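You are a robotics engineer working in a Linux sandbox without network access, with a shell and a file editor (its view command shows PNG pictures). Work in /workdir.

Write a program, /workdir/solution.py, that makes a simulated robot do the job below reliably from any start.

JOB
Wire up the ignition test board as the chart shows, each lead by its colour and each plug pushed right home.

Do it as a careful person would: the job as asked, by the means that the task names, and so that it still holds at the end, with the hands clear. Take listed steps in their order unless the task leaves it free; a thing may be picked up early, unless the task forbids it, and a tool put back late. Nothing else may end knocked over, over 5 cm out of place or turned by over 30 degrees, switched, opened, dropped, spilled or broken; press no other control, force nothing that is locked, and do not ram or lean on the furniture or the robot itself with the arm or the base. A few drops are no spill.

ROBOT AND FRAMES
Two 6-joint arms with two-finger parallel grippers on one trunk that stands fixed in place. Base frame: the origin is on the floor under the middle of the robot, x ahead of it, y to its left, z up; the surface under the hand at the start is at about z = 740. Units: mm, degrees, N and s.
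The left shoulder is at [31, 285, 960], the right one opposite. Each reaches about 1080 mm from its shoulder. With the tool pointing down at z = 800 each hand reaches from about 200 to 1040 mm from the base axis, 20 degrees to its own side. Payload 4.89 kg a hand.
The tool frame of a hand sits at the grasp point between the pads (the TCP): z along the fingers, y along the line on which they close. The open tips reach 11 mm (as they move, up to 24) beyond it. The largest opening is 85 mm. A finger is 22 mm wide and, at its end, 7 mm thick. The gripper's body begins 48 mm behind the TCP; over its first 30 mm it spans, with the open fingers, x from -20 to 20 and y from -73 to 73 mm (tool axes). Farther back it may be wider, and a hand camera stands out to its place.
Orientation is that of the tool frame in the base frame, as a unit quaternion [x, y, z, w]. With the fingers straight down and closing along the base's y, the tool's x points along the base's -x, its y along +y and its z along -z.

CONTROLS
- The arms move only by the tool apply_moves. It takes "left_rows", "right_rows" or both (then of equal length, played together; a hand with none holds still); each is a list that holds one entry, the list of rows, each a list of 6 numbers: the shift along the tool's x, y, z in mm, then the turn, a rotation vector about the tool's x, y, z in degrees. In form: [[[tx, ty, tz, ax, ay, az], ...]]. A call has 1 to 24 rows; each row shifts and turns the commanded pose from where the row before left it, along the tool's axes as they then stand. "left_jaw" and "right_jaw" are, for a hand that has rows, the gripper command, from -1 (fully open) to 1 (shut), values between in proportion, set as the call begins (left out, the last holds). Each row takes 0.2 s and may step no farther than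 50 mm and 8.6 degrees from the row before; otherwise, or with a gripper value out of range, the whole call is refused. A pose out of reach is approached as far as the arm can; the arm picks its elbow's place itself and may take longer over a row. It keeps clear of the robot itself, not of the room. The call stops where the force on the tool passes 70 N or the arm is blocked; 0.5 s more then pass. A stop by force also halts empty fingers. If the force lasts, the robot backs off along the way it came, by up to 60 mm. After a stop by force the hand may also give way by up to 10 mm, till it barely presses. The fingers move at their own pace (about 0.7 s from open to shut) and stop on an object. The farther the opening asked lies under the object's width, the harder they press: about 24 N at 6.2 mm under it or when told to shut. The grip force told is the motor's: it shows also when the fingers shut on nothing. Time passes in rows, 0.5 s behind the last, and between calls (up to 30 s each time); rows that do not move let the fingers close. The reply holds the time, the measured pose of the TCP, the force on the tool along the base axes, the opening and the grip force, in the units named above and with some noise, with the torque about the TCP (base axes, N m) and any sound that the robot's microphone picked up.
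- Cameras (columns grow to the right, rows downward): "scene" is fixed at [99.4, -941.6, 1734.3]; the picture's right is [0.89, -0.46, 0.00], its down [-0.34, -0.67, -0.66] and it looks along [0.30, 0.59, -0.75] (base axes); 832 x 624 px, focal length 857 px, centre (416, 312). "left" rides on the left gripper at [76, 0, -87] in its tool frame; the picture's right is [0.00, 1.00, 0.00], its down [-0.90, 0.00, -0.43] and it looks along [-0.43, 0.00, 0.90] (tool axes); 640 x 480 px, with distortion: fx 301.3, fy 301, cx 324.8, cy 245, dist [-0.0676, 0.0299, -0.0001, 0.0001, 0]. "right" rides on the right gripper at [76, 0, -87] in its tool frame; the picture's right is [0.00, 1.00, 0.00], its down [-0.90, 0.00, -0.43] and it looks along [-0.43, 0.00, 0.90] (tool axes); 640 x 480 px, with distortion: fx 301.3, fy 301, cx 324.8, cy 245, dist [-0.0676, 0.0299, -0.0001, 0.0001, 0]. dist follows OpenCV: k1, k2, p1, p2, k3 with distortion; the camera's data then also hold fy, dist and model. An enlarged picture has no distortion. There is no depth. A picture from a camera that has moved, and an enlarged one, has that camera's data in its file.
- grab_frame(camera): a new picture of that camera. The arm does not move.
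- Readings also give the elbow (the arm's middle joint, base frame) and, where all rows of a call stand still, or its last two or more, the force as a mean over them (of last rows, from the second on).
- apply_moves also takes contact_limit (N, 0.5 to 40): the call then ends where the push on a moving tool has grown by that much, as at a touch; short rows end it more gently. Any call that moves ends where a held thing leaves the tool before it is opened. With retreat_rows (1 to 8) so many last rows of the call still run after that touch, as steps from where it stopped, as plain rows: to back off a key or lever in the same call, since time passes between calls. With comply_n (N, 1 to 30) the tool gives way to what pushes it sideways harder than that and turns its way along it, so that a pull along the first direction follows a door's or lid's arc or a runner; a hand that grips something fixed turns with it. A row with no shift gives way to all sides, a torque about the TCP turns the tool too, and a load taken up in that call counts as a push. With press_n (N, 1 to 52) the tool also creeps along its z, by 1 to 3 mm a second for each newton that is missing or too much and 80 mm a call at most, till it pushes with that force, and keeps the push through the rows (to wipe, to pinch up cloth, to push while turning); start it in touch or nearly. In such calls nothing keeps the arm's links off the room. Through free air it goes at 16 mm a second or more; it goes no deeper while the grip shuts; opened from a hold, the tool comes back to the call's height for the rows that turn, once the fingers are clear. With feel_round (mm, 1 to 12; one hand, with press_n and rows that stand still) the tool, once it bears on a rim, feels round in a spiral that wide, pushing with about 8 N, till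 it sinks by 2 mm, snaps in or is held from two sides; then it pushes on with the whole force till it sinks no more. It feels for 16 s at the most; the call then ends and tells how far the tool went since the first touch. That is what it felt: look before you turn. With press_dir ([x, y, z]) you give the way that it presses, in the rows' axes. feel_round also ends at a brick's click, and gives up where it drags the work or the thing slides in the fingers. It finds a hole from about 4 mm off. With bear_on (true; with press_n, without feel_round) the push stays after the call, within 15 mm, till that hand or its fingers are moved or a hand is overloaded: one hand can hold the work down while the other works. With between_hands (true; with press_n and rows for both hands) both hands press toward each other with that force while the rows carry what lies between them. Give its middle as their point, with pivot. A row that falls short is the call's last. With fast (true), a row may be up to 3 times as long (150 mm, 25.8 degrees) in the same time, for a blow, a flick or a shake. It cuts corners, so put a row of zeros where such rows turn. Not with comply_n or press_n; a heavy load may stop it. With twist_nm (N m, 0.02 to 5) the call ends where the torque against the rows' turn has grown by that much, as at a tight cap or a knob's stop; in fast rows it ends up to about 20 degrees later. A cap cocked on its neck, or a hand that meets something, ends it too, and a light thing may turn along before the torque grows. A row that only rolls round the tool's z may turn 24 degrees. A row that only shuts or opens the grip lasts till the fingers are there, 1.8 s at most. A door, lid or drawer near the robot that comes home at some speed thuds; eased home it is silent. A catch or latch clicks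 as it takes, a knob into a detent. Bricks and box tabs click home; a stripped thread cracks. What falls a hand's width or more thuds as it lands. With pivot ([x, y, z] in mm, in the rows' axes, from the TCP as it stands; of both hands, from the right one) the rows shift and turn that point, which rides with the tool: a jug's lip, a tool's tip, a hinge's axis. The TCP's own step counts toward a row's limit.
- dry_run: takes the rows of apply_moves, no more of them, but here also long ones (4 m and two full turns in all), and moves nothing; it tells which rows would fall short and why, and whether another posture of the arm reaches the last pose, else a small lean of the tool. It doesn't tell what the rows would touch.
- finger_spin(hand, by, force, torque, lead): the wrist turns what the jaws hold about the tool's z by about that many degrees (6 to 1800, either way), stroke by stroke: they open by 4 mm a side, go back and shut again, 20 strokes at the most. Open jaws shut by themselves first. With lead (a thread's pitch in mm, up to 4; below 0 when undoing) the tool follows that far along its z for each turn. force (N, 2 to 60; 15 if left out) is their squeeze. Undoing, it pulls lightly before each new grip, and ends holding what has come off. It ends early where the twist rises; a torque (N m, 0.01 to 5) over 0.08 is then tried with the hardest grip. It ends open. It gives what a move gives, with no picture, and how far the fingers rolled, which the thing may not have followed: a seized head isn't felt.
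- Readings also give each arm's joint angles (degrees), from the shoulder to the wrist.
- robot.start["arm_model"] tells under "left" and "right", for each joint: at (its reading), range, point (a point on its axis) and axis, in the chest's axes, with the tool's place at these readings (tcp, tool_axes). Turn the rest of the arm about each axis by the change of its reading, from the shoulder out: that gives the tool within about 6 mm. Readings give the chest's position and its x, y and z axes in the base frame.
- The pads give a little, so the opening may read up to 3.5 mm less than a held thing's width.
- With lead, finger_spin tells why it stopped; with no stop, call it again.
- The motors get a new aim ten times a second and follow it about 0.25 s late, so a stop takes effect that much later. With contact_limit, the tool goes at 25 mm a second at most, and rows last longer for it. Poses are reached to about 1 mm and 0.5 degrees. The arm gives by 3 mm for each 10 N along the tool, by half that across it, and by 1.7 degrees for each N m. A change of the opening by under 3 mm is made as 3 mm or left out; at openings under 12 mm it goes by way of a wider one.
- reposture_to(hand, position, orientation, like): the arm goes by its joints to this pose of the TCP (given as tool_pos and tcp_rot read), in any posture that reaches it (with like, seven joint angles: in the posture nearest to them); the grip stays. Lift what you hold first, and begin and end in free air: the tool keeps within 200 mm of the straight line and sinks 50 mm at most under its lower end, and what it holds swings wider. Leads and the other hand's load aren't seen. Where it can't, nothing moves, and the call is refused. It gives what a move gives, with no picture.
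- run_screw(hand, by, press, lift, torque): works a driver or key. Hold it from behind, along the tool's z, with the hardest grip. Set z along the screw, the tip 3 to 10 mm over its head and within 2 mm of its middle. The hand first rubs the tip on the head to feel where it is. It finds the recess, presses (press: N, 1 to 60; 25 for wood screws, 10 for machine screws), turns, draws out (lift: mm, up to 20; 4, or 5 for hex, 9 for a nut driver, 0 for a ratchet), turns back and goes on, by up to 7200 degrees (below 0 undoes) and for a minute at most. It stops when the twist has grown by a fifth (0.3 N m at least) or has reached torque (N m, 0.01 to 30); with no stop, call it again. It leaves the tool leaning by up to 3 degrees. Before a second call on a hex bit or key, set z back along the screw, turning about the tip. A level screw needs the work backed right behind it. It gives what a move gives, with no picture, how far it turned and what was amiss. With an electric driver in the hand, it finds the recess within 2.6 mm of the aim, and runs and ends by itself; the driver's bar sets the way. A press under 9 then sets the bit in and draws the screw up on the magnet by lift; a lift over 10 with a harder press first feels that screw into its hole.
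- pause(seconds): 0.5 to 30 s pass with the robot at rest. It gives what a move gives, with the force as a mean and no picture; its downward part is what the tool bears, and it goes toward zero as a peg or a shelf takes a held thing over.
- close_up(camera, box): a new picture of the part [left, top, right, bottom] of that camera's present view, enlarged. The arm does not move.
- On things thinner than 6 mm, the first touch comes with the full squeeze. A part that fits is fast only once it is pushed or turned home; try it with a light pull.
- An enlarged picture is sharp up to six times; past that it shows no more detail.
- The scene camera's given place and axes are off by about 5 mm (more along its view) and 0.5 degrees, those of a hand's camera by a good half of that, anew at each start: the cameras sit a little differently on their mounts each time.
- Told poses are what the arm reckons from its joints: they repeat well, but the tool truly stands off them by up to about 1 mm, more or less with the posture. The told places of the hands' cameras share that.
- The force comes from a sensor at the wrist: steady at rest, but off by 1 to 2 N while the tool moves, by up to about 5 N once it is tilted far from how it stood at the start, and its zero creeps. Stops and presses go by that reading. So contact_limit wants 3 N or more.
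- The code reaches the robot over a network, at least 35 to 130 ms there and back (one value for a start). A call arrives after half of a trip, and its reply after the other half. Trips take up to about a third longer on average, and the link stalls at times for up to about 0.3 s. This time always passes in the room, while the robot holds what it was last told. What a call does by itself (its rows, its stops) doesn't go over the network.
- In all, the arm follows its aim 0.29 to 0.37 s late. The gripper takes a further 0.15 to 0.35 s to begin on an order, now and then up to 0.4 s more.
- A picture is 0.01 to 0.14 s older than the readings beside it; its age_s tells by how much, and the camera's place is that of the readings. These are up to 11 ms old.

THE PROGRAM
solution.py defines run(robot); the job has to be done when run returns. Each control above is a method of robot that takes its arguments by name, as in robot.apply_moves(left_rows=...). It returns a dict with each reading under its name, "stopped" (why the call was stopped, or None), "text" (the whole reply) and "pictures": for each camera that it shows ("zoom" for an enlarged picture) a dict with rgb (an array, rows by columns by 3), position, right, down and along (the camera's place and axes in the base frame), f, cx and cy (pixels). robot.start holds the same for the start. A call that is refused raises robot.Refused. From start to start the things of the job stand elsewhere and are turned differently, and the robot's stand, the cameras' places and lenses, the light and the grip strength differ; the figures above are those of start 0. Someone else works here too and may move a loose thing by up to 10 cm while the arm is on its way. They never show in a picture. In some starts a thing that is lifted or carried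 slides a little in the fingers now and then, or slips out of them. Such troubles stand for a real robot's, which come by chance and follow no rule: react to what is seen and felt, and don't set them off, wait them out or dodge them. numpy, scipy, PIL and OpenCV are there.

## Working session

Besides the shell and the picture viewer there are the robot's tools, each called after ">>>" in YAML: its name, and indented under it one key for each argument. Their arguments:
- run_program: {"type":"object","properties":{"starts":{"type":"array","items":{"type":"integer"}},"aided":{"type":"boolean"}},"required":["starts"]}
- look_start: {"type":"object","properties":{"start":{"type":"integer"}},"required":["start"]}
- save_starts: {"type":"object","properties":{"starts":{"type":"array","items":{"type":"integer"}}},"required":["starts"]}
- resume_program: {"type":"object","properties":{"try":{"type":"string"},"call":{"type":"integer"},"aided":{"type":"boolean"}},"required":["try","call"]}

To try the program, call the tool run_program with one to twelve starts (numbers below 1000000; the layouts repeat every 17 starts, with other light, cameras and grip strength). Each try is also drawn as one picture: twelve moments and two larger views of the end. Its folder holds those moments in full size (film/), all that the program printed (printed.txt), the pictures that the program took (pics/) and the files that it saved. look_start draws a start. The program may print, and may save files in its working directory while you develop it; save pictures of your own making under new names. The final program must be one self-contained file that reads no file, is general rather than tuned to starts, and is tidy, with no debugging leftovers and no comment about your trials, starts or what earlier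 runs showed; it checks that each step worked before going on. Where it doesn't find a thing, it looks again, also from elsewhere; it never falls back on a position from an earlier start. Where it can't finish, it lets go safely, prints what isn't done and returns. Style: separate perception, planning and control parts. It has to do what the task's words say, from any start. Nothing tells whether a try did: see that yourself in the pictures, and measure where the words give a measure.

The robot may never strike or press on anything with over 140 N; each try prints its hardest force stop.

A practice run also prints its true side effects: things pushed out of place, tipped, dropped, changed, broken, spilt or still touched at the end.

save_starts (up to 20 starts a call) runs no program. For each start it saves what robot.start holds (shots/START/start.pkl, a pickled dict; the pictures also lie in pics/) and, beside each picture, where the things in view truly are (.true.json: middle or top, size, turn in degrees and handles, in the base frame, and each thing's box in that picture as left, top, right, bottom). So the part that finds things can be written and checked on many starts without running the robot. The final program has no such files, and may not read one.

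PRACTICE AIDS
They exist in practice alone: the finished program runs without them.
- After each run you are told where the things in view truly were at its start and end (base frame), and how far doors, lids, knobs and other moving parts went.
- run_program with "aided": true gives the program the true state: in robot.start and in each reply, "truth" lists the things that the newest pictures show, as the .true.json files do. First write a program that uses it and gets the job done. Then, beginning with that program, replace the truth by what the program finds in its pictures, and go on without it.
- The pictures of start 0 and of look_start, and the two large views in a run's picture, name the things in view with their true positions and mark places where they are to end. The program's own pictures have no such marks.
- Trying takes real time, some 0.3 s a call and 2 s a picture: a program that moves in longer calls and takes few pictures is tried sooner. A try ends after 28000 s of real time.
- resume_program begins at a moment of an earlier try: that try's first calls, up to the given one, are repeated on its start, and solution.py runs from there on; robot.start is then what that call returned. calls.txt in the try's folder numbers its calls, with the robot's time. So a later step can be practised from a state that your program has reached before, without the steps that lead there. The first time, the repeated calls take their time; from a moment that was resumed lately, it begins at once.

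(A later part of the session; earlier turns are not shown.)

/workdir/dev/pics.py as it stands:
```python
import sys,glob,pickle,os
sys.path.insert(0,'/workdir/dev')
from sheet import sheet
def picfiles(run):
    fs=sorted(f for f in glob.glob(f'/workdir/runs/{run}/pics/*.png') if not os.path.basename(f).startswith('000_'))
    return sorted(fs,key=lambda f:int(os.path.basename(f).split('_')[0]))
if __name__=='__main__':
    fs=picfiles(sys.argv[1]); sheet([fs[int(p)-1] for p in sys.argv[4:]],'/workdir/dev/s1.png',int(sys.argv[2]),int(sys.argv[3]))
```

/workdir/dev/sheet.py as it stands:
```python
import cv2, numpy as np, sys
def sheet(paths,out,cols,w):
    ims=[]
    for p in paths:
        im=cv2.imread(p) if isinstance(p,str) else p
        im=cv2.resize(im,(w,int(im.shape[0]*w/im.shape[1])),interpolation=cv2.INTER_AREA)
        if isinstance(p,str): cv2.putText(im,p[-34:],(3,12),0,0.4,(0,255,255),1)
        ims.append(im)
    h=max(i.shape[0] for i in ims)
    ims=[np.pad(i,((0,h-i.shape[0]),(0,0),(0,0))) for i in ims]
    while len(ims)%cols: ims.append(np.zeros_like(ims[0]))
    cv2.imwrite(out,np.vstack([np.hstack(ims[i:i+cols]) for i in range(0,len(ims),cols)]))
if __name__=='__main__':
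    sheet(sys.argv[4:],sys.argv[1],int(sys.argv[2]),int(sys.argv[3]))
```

>>> run_program:
  starts: [62,63,64,65,66,67,68,69,70,71]
  aided: false

```text
start 62: the program ran to its end; ended at 831 s after 545 calls; force stops 0; side effects: none; picture: runs/025_start62/film.png
truly, at the start (base frame, mm): yellow lead middle [392.0, 175.0, 742.0]; yellow plug middle [420.0, 333.0, 746.0], turned 170.0 degrees; yellow plug middle [364.0, 18.0, 746.0], turned 170.0 degrees; black lead middle [233.0, 82.0, 742.0]; black plug middle [228.0, 242.0, 746.0], turned -178.0 degrees; black plug middle [238.0, -78.0, 746.0], turned -178.0 degrees; blue lead middle [246.0, 246.0, 742.0]; blue plug middle [254.0, 405.0, 746.0], turned 177.0 degrees; blue plug middle [247.0, 85.0, 746.0], turned 2.0 degrees; green lead middle [365.0, -208.0, 742.0]; green plug middle [397.0, -51.0, 746.0], turned 168.0 degrees; green plug middle [332.0, -365.0, 746.0], turned 168.0 degrees; red lead middle [269.0, -221.0, 742.0]; red plug middle [312.0, -67.0, 746.0], turned 164.0 degrees; red plug middle [226.0, -375.0, 746.0], turned 165.0 degrees; wiring chart middle [732.0, 78.0, 873.0], turned -96.0 degrees
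truly, at the end (base frame, mm): yellow lead middle [472.0, 225.0, 814.0]; yellow plug middle [481.0, 215.0, 791.0], turned 6.0 degrees; yellow plug middle [481.0, 300.0, 791.0], turned -165.0 degrees; black lead middle [506.0, 123.0, 872.0]; black plug middle [481.0, 175.0, 791.0], turned 44.0 degrees; black plug middle [481.0, 60.0, 791.0], turned 170.0 degrees; blue lead middle [514.0, 41.0, 846.0]; blue plug middle [481.0, 135.0, 791.0], turned 20.0 degrees; blue plug middle [481.0, -30.0, 791.0], turned -167.0 degrees; green lead middle [460.0, -150.0, 831.0]; green plug middle [481.0, -160.0, 791.0], turned 0.0 degrees; green plug middle [481.0, -70.0, 791.0], turned 148.0 degrees; red lead middle [487.0, -218.0, 841.0]; red plug middle [481.0, -305.0, 791.0], turned -15.0 degrees; red plug middle [481.0, -200.0, 791.0], turned -121.0 degrees; base gasket middle [320.0, -708.0, 760.0], turned -90.0 degrees
All five leads are plugged in as the chart shows.

start 63: the program ran to its end; ended at 734 s after 513 calls; force stops 0; side effects: none; picture: runs/025_start63/film.png
truly, at the start (base frame, mm): yellow lead middle [431.0, 111.0, 742.0]; yellow plug middle [436.0, 271.0, 746.0], turned 178.0 degrees; yellow plug middle [427.0, -49.0, 746.0], turned 178.0 degrees; black lead middle [434.0, 180.0, 748.0]; black plug middle [458.0, 338.0, 746.0], turned -4.0 degrees; black plug middle [380.0, 33.0, 747.0], turned -159.0 degrees; blue lead middle [383.0, 220.0, 742.0]; blue plug middle [366.0, 379.0, 746.0], turned 6.0 degrees; blue plug middle [398.0, 60.0, 746.0], turned -174.0 degrees; green lead middle [457.0, -222.0, 742.0]; green plug middle [489.0, -65.0, 746.0], turned 169.0 degrees; green plug middle [425.0, -379.0, 746.0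], turned 169.0 degrees; red lead middle [355.0, -182.0, 742.0]; red plug middle [366.0, -22.0, 746.0], turned 176.0 degrees; wiring chart middle [874.0, -35.0, 873.0], turned -90.0 degrees
truly, at the end (base frame, mm): yellow lead middle [566.0, 220.0, 824.0]; yellow plug middle [581.0, 215.0, 791.0], turned -1.0 degrees; yellow plug middle [581.0, 300.0, 791.0], turned 153.0 degrees; black lead middle [586.0, 142.0, 822.0]; black plug middle [581.0, 60.0, 791.0], turned -72.0 degrees; blue lead middle [605.0, 38.0, 850.0]; blue plug middle [581.0, 135.0, 791.0], turned 3.0 degrees; blue plug middle [581.0, -30.0, 791.0], turned -165.0 degrees; green lead middle [562.0, -151.0, 827.0]; green plug middle [581.0, -160.0, 791.0], turned -2.0 degrees; green plug middle [581.0, -70.0, 791.0], turned 159.0 degrees; red lead middle [591.0, -279.0, 869.0]; red plug middle [581.0, -200.0, 791.0], turned -8.0 degrees; red plug middle [581.0, -305.0, 791.0], turned 160.0 degrees; base gasket middle [420.0, -708.0, 760.0], turned -90.0 degrees; finned head middle [585.0, -685.0, 754.0], turned -85.0 degrees
All five leads are plugged in as the chart shows.

start 64: the program ran to its end; ended at 740 s after 495 calls; force stops 0; side effects: none; picture: runs/025_start64/film.png
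truly, at the start (base frame, mm): yellow lead middle [352.0, 101.0, 742.0]; yellow plug middle [375.0, 259.0, 746.0], turned -8.0 degrees; yellow plug middle [328.0, -57.0, 746.0], turned 172.0 degrees; black lead middle [334.0, 242.0, 744.0]; black plug middle [370.0, 397.0, 746.0], turned -14.0 degrees; black plug middle [297.0, 87.0, 746.0], turned 166.0 degrees; blue lead middle [307.0, 179.0, 742.0]; blue plug middle [270.0, 329.0, 746.0], turned 5.0 degrees; blue plug middle [350.0, 30.0, 749.0], turned 175.0 degrees; green lead middle [378.0, -157.0, 742.0]; green plug middle [387.0, 3.0, 746.0], turned 177.0 degrees; green plug middle [369.0, -316.0, 746.0], turned 177.0 degrees; red lead middle [318.0, -300.0, 742.0]; red plug middle [341.0, -142.0, 746.0], turned 172.0 degrees; red plug middle [295.0, -458.0, 746.0], turned 172.0 degrees; wiring chart middle [754.0, -63.0, 873.0], turned -98.0 degrees
truly, at the end (base frame, mm): yellow lead middle [474.0, 224.0, 815.0]; yellow plug middle [481.0, 215.0, 791.0], turned 13.0 degrees; yellow plug middle [481.0, 300.0, 791.0], turned -173.0 degrees; black lead middle [501.0, 97.0, 867.0]; black plug middle [481.0, 175.0, 791.0], turned 15.0 degrees; black plug middle [481.0, 60.0, 791.0], turned 170.0 degrees; blue lead middle [473.0, 74.0, 831.0]; blue plug middle [481.0, -30.0, 791.0], turned 27.0 degrees; blue plug middle [481.0, 135.0, 791.0], turned 166.0 degrees; green lead middle [472.0, -151.0, 822.0]; green plug middle [481.0, -160.0, 791.0], turned 2.0 degrees; green plug middle [481.0, -70.0, 791.0], turned -164.0 degrees; red lead middle [470.0, -223.0, 850.0]; red plug middle [481.0, -305.0, 791.0], turned -9.0 degrees; red plug middle [481.0, -200.0, 791.0], turned -119.0 degrees; scrap tray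 middle [445.0, 675.0, 754.0], turned -90.0 degrees
All five leads are plugged in as the chart shows.

start 65: the program ran to its end; ended at 914 s after 554 calls; force stops 0; side effects: none; picture: runs/025_start65/film.png
truly, at the start (base frame, mm): yellow lead middle [423.0, 81.0, 742.0]; yellow plug middle [422.0, 241.0, 746.0], turned -180.0 degrees; yellow plug middle [423.0, -79.0, 746.0], turned -180.0 degrees; black lead middle [324.0, 200.0, 742.0]; black plug middle [290.0, 354.0, 746.0], turned -169.0 degrees; black plug middle [348.0, 45.0, 746.0], turned -179.0 degrees; blue lead middle [323.0, 241.0, 743.0]; blue plug middle [352.0, 398.0, 746.0], turned -10.0 degrees; blue plug middle [296.0, 83.0, 746.0], turned 175.0 degrees; green lead middle [358.0, -209.0, 742.0]; green plug middle [323.0, -53.0, 746.0], turned -167.0 degrees; green plug middle [394.0, -365.0, 746.0], turned -167.0 degrees; red lead middle [417.0, -137.0, 742.0]; red plug middle [416.0, 23.0, 746.0], turned -180.0 degrees; red plug middle [419.0, -296.0, 746.0], turned -180.0 degrees; wiring chart middle [729.0, -67.0, 873.0], turned -96.0 degrees
truly, at the end (base frame, mm): yellow lead middle [450.0, 241.0, 858.0]; yellow plug middle [481.0, 215.0, 791.0], turned -61.0 degrees; yellow plug middle [481.0, 300.0, 791.0], turned -145.0 degrees; black lead middle [515.0, 106.0, 864.0]; black plug middle [481.0, 175.0, 791.0], turned 14.0 degrees; black plug middle [481.0, 60.0, 791.0], turned -137.0 degrees; blue lead middle [505.0, 41.0, 859.0]; blue plug middle [481.0, 135.0, 791.0], turned 12.0 degrees; blue plug middle [481.0, -30.0, 791.0], turned -164.0 degrees; green lead middle [513.0, -118.0, 870.0]; green plug middle [481.0, -70.0, 791.0],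 turned -5.0 degrees; green plug middle [481.0, -160.0, 791.0], turned 167.0 degrees; red lead middle [478.0, -220.0, 832.0]; red plug middle [481.0, -305.0, 791.0], turned 0.0 degrees; red plug middle [481.0, -200.0, 791.0], turned 166.0 degrees; scrap tray middle [445.0, 675.0, 754.0], turned -90.0 degrees
All five leads are plugged in as the chart shows.

start 66: the program ran to its end; ended at 788 s after 480 calls; force stops 0; side effects: none; picture: runs/025_start66/film.png
truly, at the start (base frame, mm): yellow lead middle [396.0, 156.0, 742.0]; yellow plug middle [405.0, 316.0, 746.0], turned 177.0 degrees; yellow plug middle [387.0, -4.0, 746.0], turned 177.0 degrees; black lead middle [347.0, 263.0, 742.0]; black plug middle [341.0, 423.0, 746.0], turned -178.0 degrees; black plug middle [354.0, 103.0, 746.0], turned -178.0 degrees; blue lead middle [264.0, 234.0, 742.0]; blue plug middle [303.0, 389.0, 746.0], turned 166.0 degrees; blue plug middle [225.0, 79.0, 746.0], turned 166.0 degrees; green lead middle [334.0, -144.0, 742.0]; green plug middle [287.0, 8.0, 746.0], turned -163.0 degrees; green plug middle [382.0, -297.0, 746.0], turned -163.0 degrees; red lead middle [317.0, -292.0, 742.0]; red plug middle [261.0, -141.0, 746.0], turned -160.0 degrees; red plug middle [372.0, -442.0, 746.0], turned -160.0 degrees; wiring chart middle [741.0, -27.0, 873.0], turned -91.0 degrees
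truly, at the end (base frame, mm): yellow lead middle [470.0, 223.0, 816.0]; yellow plug middle [481.0, 215.0, 791.0], turned 3.0 degrees; yellow plug middle [481.0, 300.0, 791.0], turned -165.0 degrees; black lead middle [516.0, 133.0, 830.0]; black plug middle [481.0, 175.0, 791.0], turned 8.0 degrees; black plug middle [481.0, 60.0, 791.0], turned -5.0 degrees; blue lead middle [491.0, 37.0, 862.0]; blue plug middle [481.0, 135.0, 791.0], turned -2.0 degrees; blue plug middle [481.0, -30.0, 791.0], turned 172.0 degrees; green lead middle [510.0, -114.0, 873.0]; green plug middle [481.0, -70.0, 791.0], turned 7.0 degrees; green plug middle [481.0, -160.0, 791.0], turned 179.0 degrees; red lead middle [465.0, -223.0, 838.0]; red plug middle [481.0, -305.0, 791.0], turned -5.0 degrees; red plug middle [481.0, -200.0, 791.0], turned -118.0 degrees; scrap tray middle [445.0, 675.0, 754.0], turned -90.0 degrees
All five leads are plugged in as the chart shows.

start 67: the program ran to its end; ended at 711 s after 501 calls; force stops 0; side effects: none; picture: runs/025_start67/film.png
truly, at the start (base frame, mm): yellow lead middle [455.0, 134.0, 742.0]; yellow plug middle [457.0, 289.0, 746.0], turned -13.0 degrees; yellow plug middle [455.0, -20.0, 746.0], turned 170.0 degrees; black lead middle [466.0, 229.0, 744.0]; black plug middle [519.0, 380.0, 746.0], turned -17.0 degrees; black plug middle [409.0, 79.0, 746.0], turned 159.0 degrees; blue lead middle [357.0, 209.0, 742.0]; blue plug middle [332.0, 367.0, 746.0], turned -171.0 degrees; blue plug middle [382.0, 51.0, 746.0], turned -171.0 degrees; green lead middle [470.0, -312.0, 742.0]; green plug middle [470.0, -152.0, 746.0], turned -180.0 degrees; green plug middle [471.0, -472.0, 746.0],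 turned -180.0 degrees; red lead middle [359.0, -304.0, 742.0]; red plug middle [385.0, -146.0, 746.0], turned 171.0 degrees; red plug middle [333.0, -462.0, 746.0], turned 171.0 degrees; wiring chart middle [817.0, -97.0, 873.0], turned -90.0 degrees
truly, at the end (base frame, mm): yellow lead middle [580.0, 168.0, 857.0]; yellow plug middle [581.0, 250.0, 791.0], turned -15.0 degrees; yellow plug middle [581.0, 165.0, 791.0], turned -177.0 degrees; black lead middle [608.0, 50.0, 866.0]; black plug middle [581.0, 125.0, 791.0], turned 13.0 degrees; black plug middle [581.0, 10.0, 791.0], turned -164.0 degrees; blue lead middle [579.0, 28.0, 841.0]; blue plug middle [581.0, -80.0, 791.0], turned 6.0 degrees; blue plug middle [581.0, 85.0, 791.0], turned -174.0 degrees; green lead middle [610.0, -168.0, 873.0]; green plug middle [581.0, -120.0, 791.0], turned -3.0 degrees; green plug middle [581.0, -210.0, 791.0], turned 177.0 degrees; red lead middle [584.0, -271.0, 822.0]; red plug middle [581.0, -355.0, 791.0], turned 14.0 degrees; red plug middle [581.0, -250.0, 791.0], turned 179.0 degrees; scrap tray middle [545.0, 625.0, 754.0], turned -90.0 degrees
All five leads are plugged in as the chart shows.

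start 68: the program ran to its end; ended at 734 s after 470 calls; force stops 0; side effects: none; picture: runs/025_start68/film.png
truly, at the start (base frame, mm): yellow lead middle [470.0, 137.0, 742.0]; yellow plug middle [470.0, 297.0, 746.0], turned 180.0 degrees; yellow plug middle [469.0, -23.0, 746.0], turned 180.0 degrees; black lead middle [412.0, 112.0, 742.0]; black plug middle [420.0, 271.0, 746.0], turned 177.0 degrees; black plug middle [404.0, -48.0, 746.0], turned 177.0 degrees; blue lead middle [359.0, 59.0, 742.0]; blue plug middle [379.0, 218.0, 746.0], turned 173.0 degrees; blue plug middle [340.0, -99.0, 746.0], turned 173.0 degrees; green lead middle [447.0, -297.0, 742.0]; green plug middle [466.0, -138.0, 746.0], turned 173.0 degrees; green plug middle [428.0, -456.0, 746.0], turned 173.0 degrees; red lead middle [396.0, -298.0, 742.0]; red plug middle [416.0, -139.0, 746.0], turned 173.0 degrees; red plug middle [375.0, -456.0, 746.0], turned 173.0 degrees; wiring chart middle [818.0, -119.0, 873.0], turned -94.0 degrees
truly, at the end (base frame, mm): yellow lead middle [605.0, 204.0, 875.0]; yellow plug middle [581.0, 250.0, 791.0], turned -13.0 degrees; yellow plug middle [581.0, 165.0, 791.0], turned -178.0 degrees; black lead middle [584.0, 99.0, 818.0]; black plug middle [581.0, 10.0, 791.0], turned 2.0 degrees; black plug middle [581.0, 125.0, 791.0], turned -166.0 degrees; blue lead middle [570.0, 23.0, 833.0]; blue plug middle [581.0, -80.0, 791.0], turned 41.0 degrees; blue plug middle [581.0, 85.0, 791.0], turned 178.0 degrees; green lead middle [564.0, -201.0, 829.0]; green plug middle [581.0, -210.0, 791.0], turned 15.0 degrees; green plug middle [581.0, -120.0, 791.0], turned 146.0 degrees; red lead middle [585.0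, -269.0, 827.0]; red plug middle [581.0, -355.0, 791.0], turned 16.0 degrees; red plug middle [581.0, -250.0, 791.0], turned -179.0 degrees; scrap tray middle [545.0, 625.0, 754.0], turned -90.0 degrees
All five leads are plugged in as the chart shows.

start 69: the program ran to its end; ended at 838 s after 530 calls; force stops 0; side effects: none; picture: runs/025_start69/film.png
truly, at the start (base frame, mm): yellow lead middle [378.0, 235.0, 743.0]; yellow plug middle [395.0, 394.0, 746.0], turned 174.0 degrees; yellow plug middle [365.0, 77.0, 746.0], turned -5.0 degrees; black lead middle [367.0, 292.0, 743.0]; black plug middle [379.0, 451.0, 746.0], turned -4.0 degrees; black plug middle [356.0, 133.0, 746.0], turned 180.0 degrees; blue lead middle [345.0, 173.0, 742.0]; blue plug middle [371.0, 331.0, 746.0], turned -10.0 degrees; blue plug middle [319.0, 15.0, 746.0], turned 171.0 degrees; green lead middle [399.0, -175.0, 742.0]; green plug middle [392.0, -15.0, 746.0], turned -177.0 degrees; green plug middle [407.0, -334.0, 746.0], turned -177.0 degrees; red lead middle [305.0, -132.0, 742.0]; red plug middle [265.0, 23.0, 746.0], turned -166.0 degrees; red plug middle [344.0, -287.0, 746.0], turned -166.0 degrees; wiring chart middle [726.0, 98.0, 873.0], turned -86.0 degrees
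truly, at the end (base frame, mm): yellow lead middle [469.0, 236.0, 814.0]; yellow plug middle [481.0, 215.0, 791.0], turned 0.0 degrees; yellow plug middle [481.0, 300.0, 791.0], turned -55.0 degrees; black lead middle [471.0, 154.0, 820.0]; black plug middle [481.0, 60.0, 791.0], turned 28.0 degrees; black plug middle [481.0, 175.0, 791.0], turned -5.0 degrees; blue lead middle [495.0, 37.0, 863.0]; blue plug middle [481.0, 135.0, 791.0], turned 1.0 degrees; blue plug middle [481.0, -30.0, 791.0], turned 154.0 degrees; green lead middle [478.0, -79.0, 844.0]; green plug middle [481.0, -160.0, 791.0], turned 25.0 degrees; green plug middle [481.0, -70.0, 791.0], turned 177.0 degrees; red lead middle [486.0, -224.0, 823.0]; red plug middle [481.0, -305.0, 791.0], turned -42.0 degrees; red plug middle [481.0, -200.0, 791.0], turned 165.0 degrees; scrap tray middle [445.0, 675.0, 754.0], turned -90.0 degrees
All five leads are plugged in as the chart shows.

start 70: the program ran to its end; ended at 806 s after 526 calls; force stops 0; side effects: none; picture: runs/025_start70/film.png
truly, at the start (base frame, mm): yellow lead middle [332.0, 117.0, 742.0]; yellow plug middle [336.0, 277.0, 746.0], turned -2.0 degrees; yellow plug middle [329.0, -43.0, 746.0], turned 179.0 degrees; black lead middle [368.0, 216.0, 743.0]; black plug middle [378.0, 375.0, 746.0], turned -180.0 degrees; black plug middle [357.0, 57.0, 746.0], turned -3.0 degrees; blue lead middle [355.0, 273.0, 742.0]; blue plug middle [326.0, 427.0, 746.0], turned -173.0 degrees; blue plug middle [379.0, 118.0, 746.0], turned 2.0 degrees; green lead middle [279.0, -94.0, 743.0]; green plug middle [297.0, 62.0, 746.0], turned -12.0 degrees; green plug middle [273.0, -252.0, 746.0], turned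 178.0 degrees; red lead middle [302.0, -172.0, 742.0]; red plug middle [302.0, -14.0, 746.0], turned 176.0 degrees; red plug middle [308.0, -331.0, 746.0], turned -178.0 degrees; wiring chart middle [714.0, -96.0, 873.0], turned -87.0 degrees
truly, at the end (base frame, mm): yellow lead middle [502.0, 259.0, 877.0]; yellow plug middle [481.0, 300.0, 791.0], turned 42.0 degrees; yellow plug middle [481.0, 215.0, 791.0], turned -170.0 degrees; black lead middle [518.0, 119.0, 817.0]; black plug middle [481.0, 175.0, 791.0], turned -15.0 degrees; black plug middle [481.0, 60.0, 791.0], turned -65.0 degrees; blue lead middle [504.0, 38.0, 848.0]; blue plug middle [481.0, 135.0, 791.0], turned 2.0 degrees; blue plug middle [481.0, -30.0, 791.0], turned -164.0 degrees; green lead middle [487.0, -78.0, 824.0]; green plug middle [481.0, -160.0, 791.0], turned 39.0 degrees; green plug middle [481.0, -70.0, 791.0], turned 165.0 degrees; red lead middle [482.0, -221.0, 824.0]; red plug middle [481.0, -305.0, 791.0], turned 15.0 degrees; red plug middle [481.0, -200.0, 791.0], turned 164.0 degrees; base gasket middle [320.0, -708.0, 760.0], turned -90.0 degrees
All five leads are plugged in as the chart shows.

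start 71: the program ran to its end; ended at 860 s after 534 calls; force stops 0; side effects: none; picture: runs/025_start71/film.png
truly, at the start (base frame, mm): yellow lead middle [417.0, 157.0, 742.0]; yellow plug middle [420.0, 317.0, 746.0], turned 179.0 degrees; yellow plug middle [414.0, -3.0, 746.0], turned 179.0 degrees; black lead middle [360.0, 272.0, 742.0]; black plug middle [344.0, 431.0, 746.0], turned -174.0 degrees; black plug middle [376.0, 113.0, 746.0], turned -174.0 degrees; blue lead middle [317.0, 179.0, 742.0]; blue plug middle [287.0, 336.0, 746.0], turned -169.0 degrees; blue plug middle [349.0, 22.0, 746.0], turned -169.0 degrees; green lead middle [424.0, -255.0, 742.0]; green plug middle [412.0, -95.0, 746.0], turned -176.0 degrees; green plug middle [435.0, -415.0, 746.0], turned -176.0 degrees; red lead middle [258.0, -147.0, 742.0]; red plug middle [289.0, 10.0, 746.0], turned 169.0 degrees; red plug middle [228.0, -304.0, 746.0], turned 169.0 degrees; wiring chart middle [735.0, -89.0, 873.0], turned -87.0 degrees
truly, at the end (base frame, mm): yellow lead middle [488.0, 290.0, 854.0]; yellow plug middle [481.0, 215.0, 791.0], turned -61.0 degrees; yellow plug middle [481.0, 300.0, 791.0], turned -150.0 degrees; black lead middle [508.0, 101.0, 867.0]; black plug middle [481.0, 175.0, 791.0], turned 11.0 degrees; black plug middle [481.0, 60.0, 791.0], turned -163.0 degrees; blue lead middle [503.0, 48.0, 864.0]; blue plug middle [481.0, 135.0, 791.0], turned -6.0 degrees; blue plug middle [481.0, -30.0, 791.0], turned -133.0 degrees; green lead middle [514.0, -115.0, 869.0]; green plug middle [481.0, -70.0, 791.0], turned -5.0 degrees; green plug middle [481.0, -160.0, 791.0], turned 175.0 degrees; red lead middle [482.0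, -220.0, 825.0]; red plug middle [481.0, -305.0, 791.0], turned -29.0 degrees; red plug middle [481.0, -200.0, 791.0], turned -120.0 degrees; scrap tray middle [445.0, 675.0, 754.0], turned -90.0 degrees
All five leads are plugged in as the chart shows.
```

```bash
cd /workdir && cat > dev/story.py <<'EOF'
"""Story of a final-build run from the camera data of its pictures."""
import sys,glob,json,os
import numpy as np
from PIL import Image
OFF=np.array([0,85,125,165,240,330,370,460,500,605.])
def load(run):
    fs=sorted((f for f in glob.glob(f'/workdir/runs/{run}/pics/*.png') if not os.path.basename(f).startswith('000_')),key=lambda f:int(os.path.basename(f).split('_')[0]))
    out=[]
    for k,f in enumerate(fs,1):
        n,kind=os.path.basename(f)[:-4].split('_')
        if kind!='zoom': out.append((k,int(n),'G',None,None)); continue
        j=json.load(open(f[:-4]+'.json')); w,h=Image.open(f).size
        p=np.array(j['position']); r=np.array(j['along'])+(w/2-j['cx'])/j['f']*np.array(j['right'])+(h/2-j['cy'])/j['f']*np.array(j['down'])
        out.append((k,int(n),'Z',p,r/np.linalg.norm(r)))
    return out
for run in sys.argv[1:]:
    ev=load(run)
    best=None
    for x0 in (481,531,431):
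        for y0 in range(100,401,50):
            S=np.array([[x0,y0-o,798] for o in OFF])
            lab=[]
            for k,n,t,p,r in ev:
                if t=='G': lab.append('G'); continue
                d=np.linalg.norm(np.cross(S-p,r),axis=1)
                lab.append(int(d.argmin()) if d.min()<12 else 'b')
            sc=sum(isinstance(l,int) for l in lab)
            if best is None or sc>best[0]: best=(sc,lab,x0,y0)
    lab=best[1]; s=[];i=0
    while i<len(lab):
        j=i
        while j<len(lab) and lab[j]==lab[i]: j+=1
        l=lab[i]
        s.append(f"S{l}x{j-i}" if isinstance(l,int) else (f"{l}{j-i}" + (f"@{i+1}" if l=='b' else '')))
        i=j
    print(run,best[2:],' '.join(s)); print()
EOF
python dev/story.py $(cd runs; ls -d 024_* 025_*)
```

```text
024_start52 (481, 300) G15 b3@16 S8x6 G3 b3@28 S9x6 G3 b1@40 G3 b3@44 S3x6 G3 b3@56 S5x6 G3 b1@68 G3 b3@72 S6x6 G3 b3@84 S7x6 G3 b1@96 G3 b3@100 S2x10 G3 b2@116 G3 b4@121 S4x6 G3 b3@134 S1x6 G3 b3@146 S0x9 S1x1 S2x1 S3x1 S4x1 S5x1 S6x1 S7x1 S8x1 S9x1

024_start53 (481, 300) G15 b3@16 S6x1 b1@20 S6x4 G3 b3@28 S7x1 b1@32 S7x4 G3 b4@40 S8x1 b1@45 S8x1 b1@47 S8x1 b1@49 S8x1 b1@51 S8x5 G3 b1@60 G3 b4@64 S9x1 b1@69 S9x1 b1@71 S9x5 G3 b5@80 S2x1 b1@86 S2x4 G3 b5@94 S4x5 G3 b4@107 S1x5 G3 b4@119 S0x5 G3 b1@131 G3 b3@135 S3x6 G3 b4@147 S5x3 b1@154 S5x4 S0x1 S1x1 S2x1 S3x1 S4x1 S5x1 S6x1 S7x1 S8x1 S9x1

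024_start54 (481, 300) G15 b3@16 S3x1 b1@20 S3x8 G3 b3@32 S5x1 b1@36 S5x6 G3 b3@46 S8x8 G3 b4@60 S9x5 G3 b3@72 G3 b5@78 S2x1 b1@84 S2x4 G3 b5@92 S4x9 G3 b1@109 G3 b4@113 S1x1 b1@118 S1x5 G3 b3@127 S0x1 b1@131 S0x4 G3 b1@139 G3 b3@143 S7x1 b1@147 S7x4 G3 b3@155 S6x1 b1@159 S6x4 S0x1 S1x1 S2x1 S3x1 S4x1 S5x1 S6x1 S7x1 S8x1 S9x1

024_start55 (481, 250) G15 b3@16 S7x6 G3 b3@28 S6x6 G6 b1@43 G3 b1@47 G3 b5@51 S2x8 G3 b4@67 S4x6 G3 b3@80 S1x6 G3 b3@92 S0x6 G3 b3@104 S8x8 G3 b1@118 G3 b1@122 G3 b3@126 S9x6 G3 b3@138 S3x6 G3 b3@150 S5x6 S0x1 S1x1 S2x1 S3x1 S4x1 S5x1 S6x1 S7x1 S8x1 S9x1

024_start56 (481, 300) G15 b3@16 S7x6 G3 b5@28 S6x4 G3 b3@40 S8x6 G3 b4@52 S9x5 G3 b7@64 S2x4 G3 b5@78 S4x1 b1@84 S4x5 G3 b4@93 S1x5 G3 b4@105 S0x5 G3 b5@117 S3x4 G3 b5@129 S5x6 S0x1 S1x1 S2x1 S3x1 S4x1 S5x1 S6x1 S7x1 S8x1 S9x1

024_start57 (481, 300) G15 b3@16 S8x8 G3 b3@30 S9x6 G3 b5@42 S2x6 G3 b4@56 S4x6 G6 b1@72 G3 b3@76 S7x6 G3 b3@88 S6x6 G3 b3@100 S3x6 G3 b1@112 G3 b3@116 S1x6 G3 b1@128 G3 b3@132 S0x6 G3 b3@144 S5x8 S0x1 S1x1 S2x1 S3x1 S4x1 S5x1 S6x1 S7x1 S8x1 S9x1

024_start58 (481, 300) G15 b6@16 S3x1 S2x4 G3 b5@30 S4x5 G3 b3@43 S8x6 G3 b1@55 G3 b3@59 S9x6 G3 b3@71 S1x10 G3 b3@87 S0x6 G3 b3@99 S3x6 G3 b5@111 S5x4 G3 b1@123 G3 b4@127 S6x1 b1@132 S6x5 G3 b3@141 S7x6 S0x1 S1x1 S2x1 S3x1 S4x1 S5x1 S6x1 S7x1 S8x1 S9x1

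024_start59 (481, 300) G15 b3@16 S3x6 G3 b3@28 S5x6 G3 b3@40 S8x6 G3 b3@52 S9x6 G3 b5@64 S2x6 G3 b4@78 S4x6 G3 b1@91 G6 b3@98 S1x10 G3 b3@114 S0x6 G3 b1@126 G3 b3@130 S7x6 G3 b3@142 S6x6 S0x1 S1x1 S2x1 S3x1 S4x1 S5x1 S6x1 S7x1 S8x1 S9x1

024_start60 (531, 200) G15 b6@16 S2x5 G3 b5@30 S4x5 G3 b4@43 S3x5 G3 b4@55 S5x1 b1@60 S5x5 G3 b4@69 S7x5 G3 b4@81 S6x5 G3 b4@93 S9x1 b1@98 S9x1 b1@100 S9x5 G3 b4@109 S8x5 G3 b1@121 G3 b4@125 S1x5 G3 b4@137 S0x6 S1x1 S2x1 S3x1 S4x1 S5x1 S6x1 S7x1 S8x1 S9x1

024_start61 (481, 300) G15 b3@16 S7x6 G3 b3@28 S6x6 G3 b4@40 S9x5 G3 b3@52 S8x6 G3 b4@64 S3x5 G3 b1@76 G3 b3@80 S5x6 G3 b1@92 G3 b1@96 G3 b5@100 S2x6 G3 b5@114 S4x1 b1@120 S4x5 G3 b4@129 S1x5 G3 b4@141 S0x6 S1x1 S2x1 S3x1 S4x1 S5x1 S6x1 S7x1 S8x1 S9x1

025_start62 (481, 300) G15 b3@16 S8x6 G3 b3@28 S9x6 G3 b5@40 S4x6 G3 b4@54 S2x10 G3 b3@71 S7x6 G3 b3@83 S6x6 G3 b3@95 S3x6 G3 b3@107 S5x6 G3 b1@119 G3 b1@123 G3 b1@127 G3 b1@131 G3 b3@135 S1x6 G3 b3@147 S0x7 S1x1 S2x1 S3x1 S4x1 S5x1 S6x1 S7x1 S8x1 S9x1

025_start63 (531, 300) G15 b5@16 S8x1 b1@22 S8x1 b1@24 G3 b5@28 S9x1 b1@34 S9x1 b3@36 G3 b5@42 S7x1 b3@48 G3 b5@54 S6x1 b3@60 G3 b11@66 G3 b4@80 G3 b6@87 S4x1 b5@94 G3 b9@102 G3 b7@114 S5x1 b1@122 S5x1 b1@124 S5x1 b1@126 G3 b1@130 G9 b9@140 G3 b21@152

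025_start64 (481, 300) G15 b5@16 S2x8 G3 b4@32 S4x6 G3 b4@45 S3x5 G3 b3@57 S5x6 G3 b3@69 S8x8 G3 b3@83 S9x6 G3 b3@95 S7x6 G3 b1@107 G3 b3@111 S6x6 G3 b4@123 S1x10 G3 b4@140 S0x6 S1x1 S2x1 S3x1 S4x1 S5x1 S6x1 S7x1 S8x1 S9x1

025_start65 (481, 300) G15 b5@16 S7x7 G3 b4@31 S6x5 G3 b4@43 S3x5 G3 b5@55 S5x5 G3 b6@68 S2x5 G3 b4@82 S4x1 b1@87 S4x1 b1@89 S4x4 G3 b2@97 G3 b1@102 G3 b1@106 G3 b1@110 G3 b4@114 S8x1 b1@119 S8x5 G3 b3@128 S9x1 b1@132 S9x4 G3 b3@140 S1x1 b1@144 S1x4 G3 b3@152 S0x1 b1@156 S0x5 S1x1 S2x1 S3x1 S4x1 S5x1 S6x1 S7x1 S8x1 S9x1

025_start66 (481, 300) G15 b3@16 S7x6 G3 b3@28 S6x6 G3 b3@40 S8x6 G3 b4@52 S9x5 G3 b5@64 S2x6 G3 b5@78 S4x5 G3 b3@91 S3x6 G3 b3@103 S5x8 G3 b1@117 G3 b3@121 S1x6 G3 b4@133 S0x7 S1x1 S2x1 S3x1 S4x1 S5x1 S6x1 S7x1 S8x1 S9x1

025_start67 (431, 400) G15 b11@16 G3 b9@30 G3 b11@42 G3 b1@56 S5x3 b6@60 G3 b9@69 G3 b11@81 G3 b9@95 G3 b11@107 G3 b1@121 G3 b9@125 G3 S8x3 b16@140

025_start68 (531, 250) G15 b9@16 G3 b5@28 S9x1 b1@34 S9x1 b1@36 S9x1 b3@38 G3 b11@44 G3 b10@58 G3 b5@71 S3x1 b3@77 G3 b9@83 G3 b5@95 S1x1 b3@101 G3 b9@107 G3 b5@119 S7x1 b3@125 G3 b5@131 S6x1 b1@137 S6x1 b11@139

025_start69 (481, 300) G15 b3@16 S8x6 G3 b3@28 S9x6 G3 b1@40 G3 b3@44 S3x6 G3 b3@56 S5x6 G3 b3@68 S1x6 G3 b4@80 S0x6 G3 b1@93 G3 b3@97 S6x6 G3 b3@109 S7x6 G3 b3@121 G3 b5@127 S2x6 G3 b2@141 G3 b4@146 S4x6 S0x1 S1x1 S2x1 S3x1 S4x1 S5x1 S6x1 S7x1 S8x1 S9x1

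025_start70 (481, 300) G15 b3@16 S6x10 G3 b3@32 S7x6 G3 b2@44 G3 b3@49 S8x6 G3 b1@61 G3 b3@65 S9x6 G3 b5@77 S2x6 G3 b4@91 S4x6 G3 b3@104 S1x8 G3 b3@118 S0x6 G3 b1@130 G3 b3@134 S3x6 G3 b4@146 S5x5 S0x1 S1x1 S2x1 S3x1 S4x1 S5x1 S6x1 S7x1 S8x1 S9x1

025_start71 (481, 300) G15 b3@16 S3x6 G3 b3@28 S5x6 G3 b3@40 S8x6 G3 b3@52 S9x6 G3 b3@64 G3 b5@70 S2x8 G3 b4@86 S4x6 G3 b1@99 G3 b1@103 G3 b3@107 S0x6 G3 b3@119 S1x6 G3 b1@131 G3 b3@135 S7x6 G3 b3@147 S6x6 S0x1 S1x1 S2x1 S3x1 S4x1 S5x1 S6x1 S7x1 S8x1 S9x1
```

```bash
cd /workdir && sed -i 's/for x0 in (481,531,431):/for x0 in (481,531,581):/; s/d.min()<12/d.min()<16/' dev/story.py && python dev/story.py 025_start63 025_start67 025_start68 && python dev/pics.py 025_start63 4 400 161 162 163 164 165 166 167 168 169 170 171 172
```

```text
025_start63 (581, 300) G15 b3@16 S8x6 G3 b3@28 S9x8 G3 b3@42 S7x6 G3 b3@54 S6x6 G3 b5@66 S2x6 G3 b4@80 G3 b4@87 S4x8 G3 b3@102 S3x6 G3 b3@114 S5x10 G3 b1@130 G9 b3@140 S1x6 G3 b4@152 S0x7 S1x1 S2x2 S3x1 S4x1 S5x1 S6x1 S7x1 S8x1 S9x1

025_start67 (581, 250) G15 b3@16 S8x8 G3 b3@30 S9x6 G3 b5@42 S2x6 G3 b4@56 S4x6 G3 b3@69 S1x6 G3 b3@81 S0x8 G3 b3@95 S3x6 G3 b3@107 S5x8 G3 b1@121 G3 b3@125 S7x6 G3 b3@137 S6x6 S0x1 S1x1 S2x1 S3x1 S4x1 S5x1 S6x1 S7x1 S8x1 S9x1

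025_start68 (581, 250) G15 b3@16 S8x6 G3 b3@28 S9x10 G3 b5@44 S2x6 G3 b4@58 S4x6 G3 b3@71 S3x6 G3 b3@83 S5x6 G3 b3@95 S1x6 G3 b3@107 S0x6 G3 b3@119 S7x6 G3 b3@131 S6x6 S0x1 S1x1 S2x1 S3x1 S4x1 S5x1 S6x1 S7x1 S8x1 S9x1
```

View /workdir/dev/s1.png

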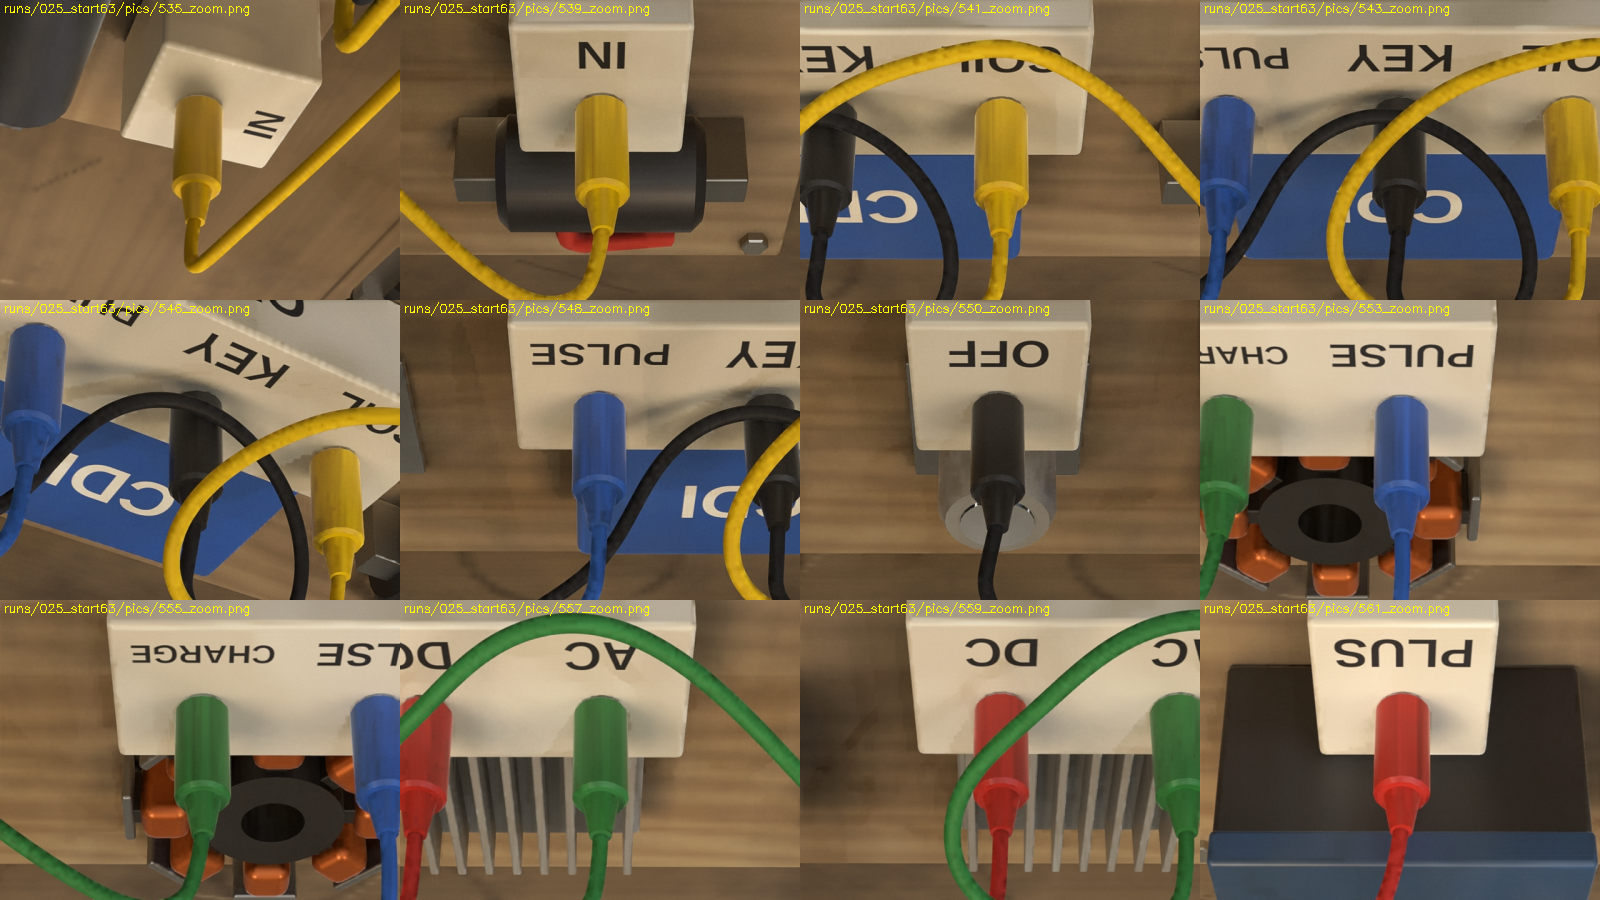

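```bash
cd /workdir && python - <<'EOF'
import sys; sys.path.insert(0,'dev')
from pics import picfiles
from sheet import sheet
f=picfiles('025_start63')
sheet([f[i-1] for i in (75,76,164,165)],'dev/s2.png',2,640)
sel=[]
for run,idx in (('024_start52',(116,117,118,121)),('024_start54',(72,73,74,78)),('025_start63',(80,82,83,87)),('025_start65',(97,98,99,102)),('025_start69',(121,122,123,127)),('025_start69',(141,142,143,146)),('025_start70',(44,45,46,49)),('025_start71',(64,65,66,70))):
    f=picfiles(run); sel+=[f[i-1] for i in idx]
    print(run,[x.split('/')[-1] for x in f[idx[0]-1:idx[-1]]])
sheet(sel[:16],'dev/s1.png',4,400); sheet(sel[16:],'dev/s3.png',4,400)
EOF
```

```text
024_start52 ['418_zoom.png', '420_zoom.png', '432_left.png', '434_left.png', '436_left.png', '437_zoom.png']
024_start54 ['244_zoom.png', '246_zoom.png', '248_zoom.png', '262_left.png', '264_left.png', '266_left.png', '267_zoom.png']
025_start63 ['278_zoom.png', '281_zoom.png', '283_zoom.png', '287_zoom.png', '295_left.png', '297_left.png', '299_left.png', '300_zoom.png']
025_start65 ['334_zoom.png', '337_zoom.png', '351_left.png', '353_left.png', '355_left.png', '357_zoom.png']
025_start69 ['435_zoom.png', '436_zoom.png', '439_zoom.png', '452_left.png', '454_left.png', '456_left.png', '457_zoom.png']
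025_start69 ['502_zoom.png', '504_zoom.png', '517_left.png', '519_left.png', '521_left.png', '522_zoom.png']
025_start70 ['145_zoom.png', '146_zoom.png', '148_right.png', '151_right.png', '153_right.png', '157_zoom.png']
025_start71 ['222_zoom.png', '224_zoom.png', '226_zoom.png', '238_left.png', '240_left.png', '242_left.png', '243_zoom.png']
```

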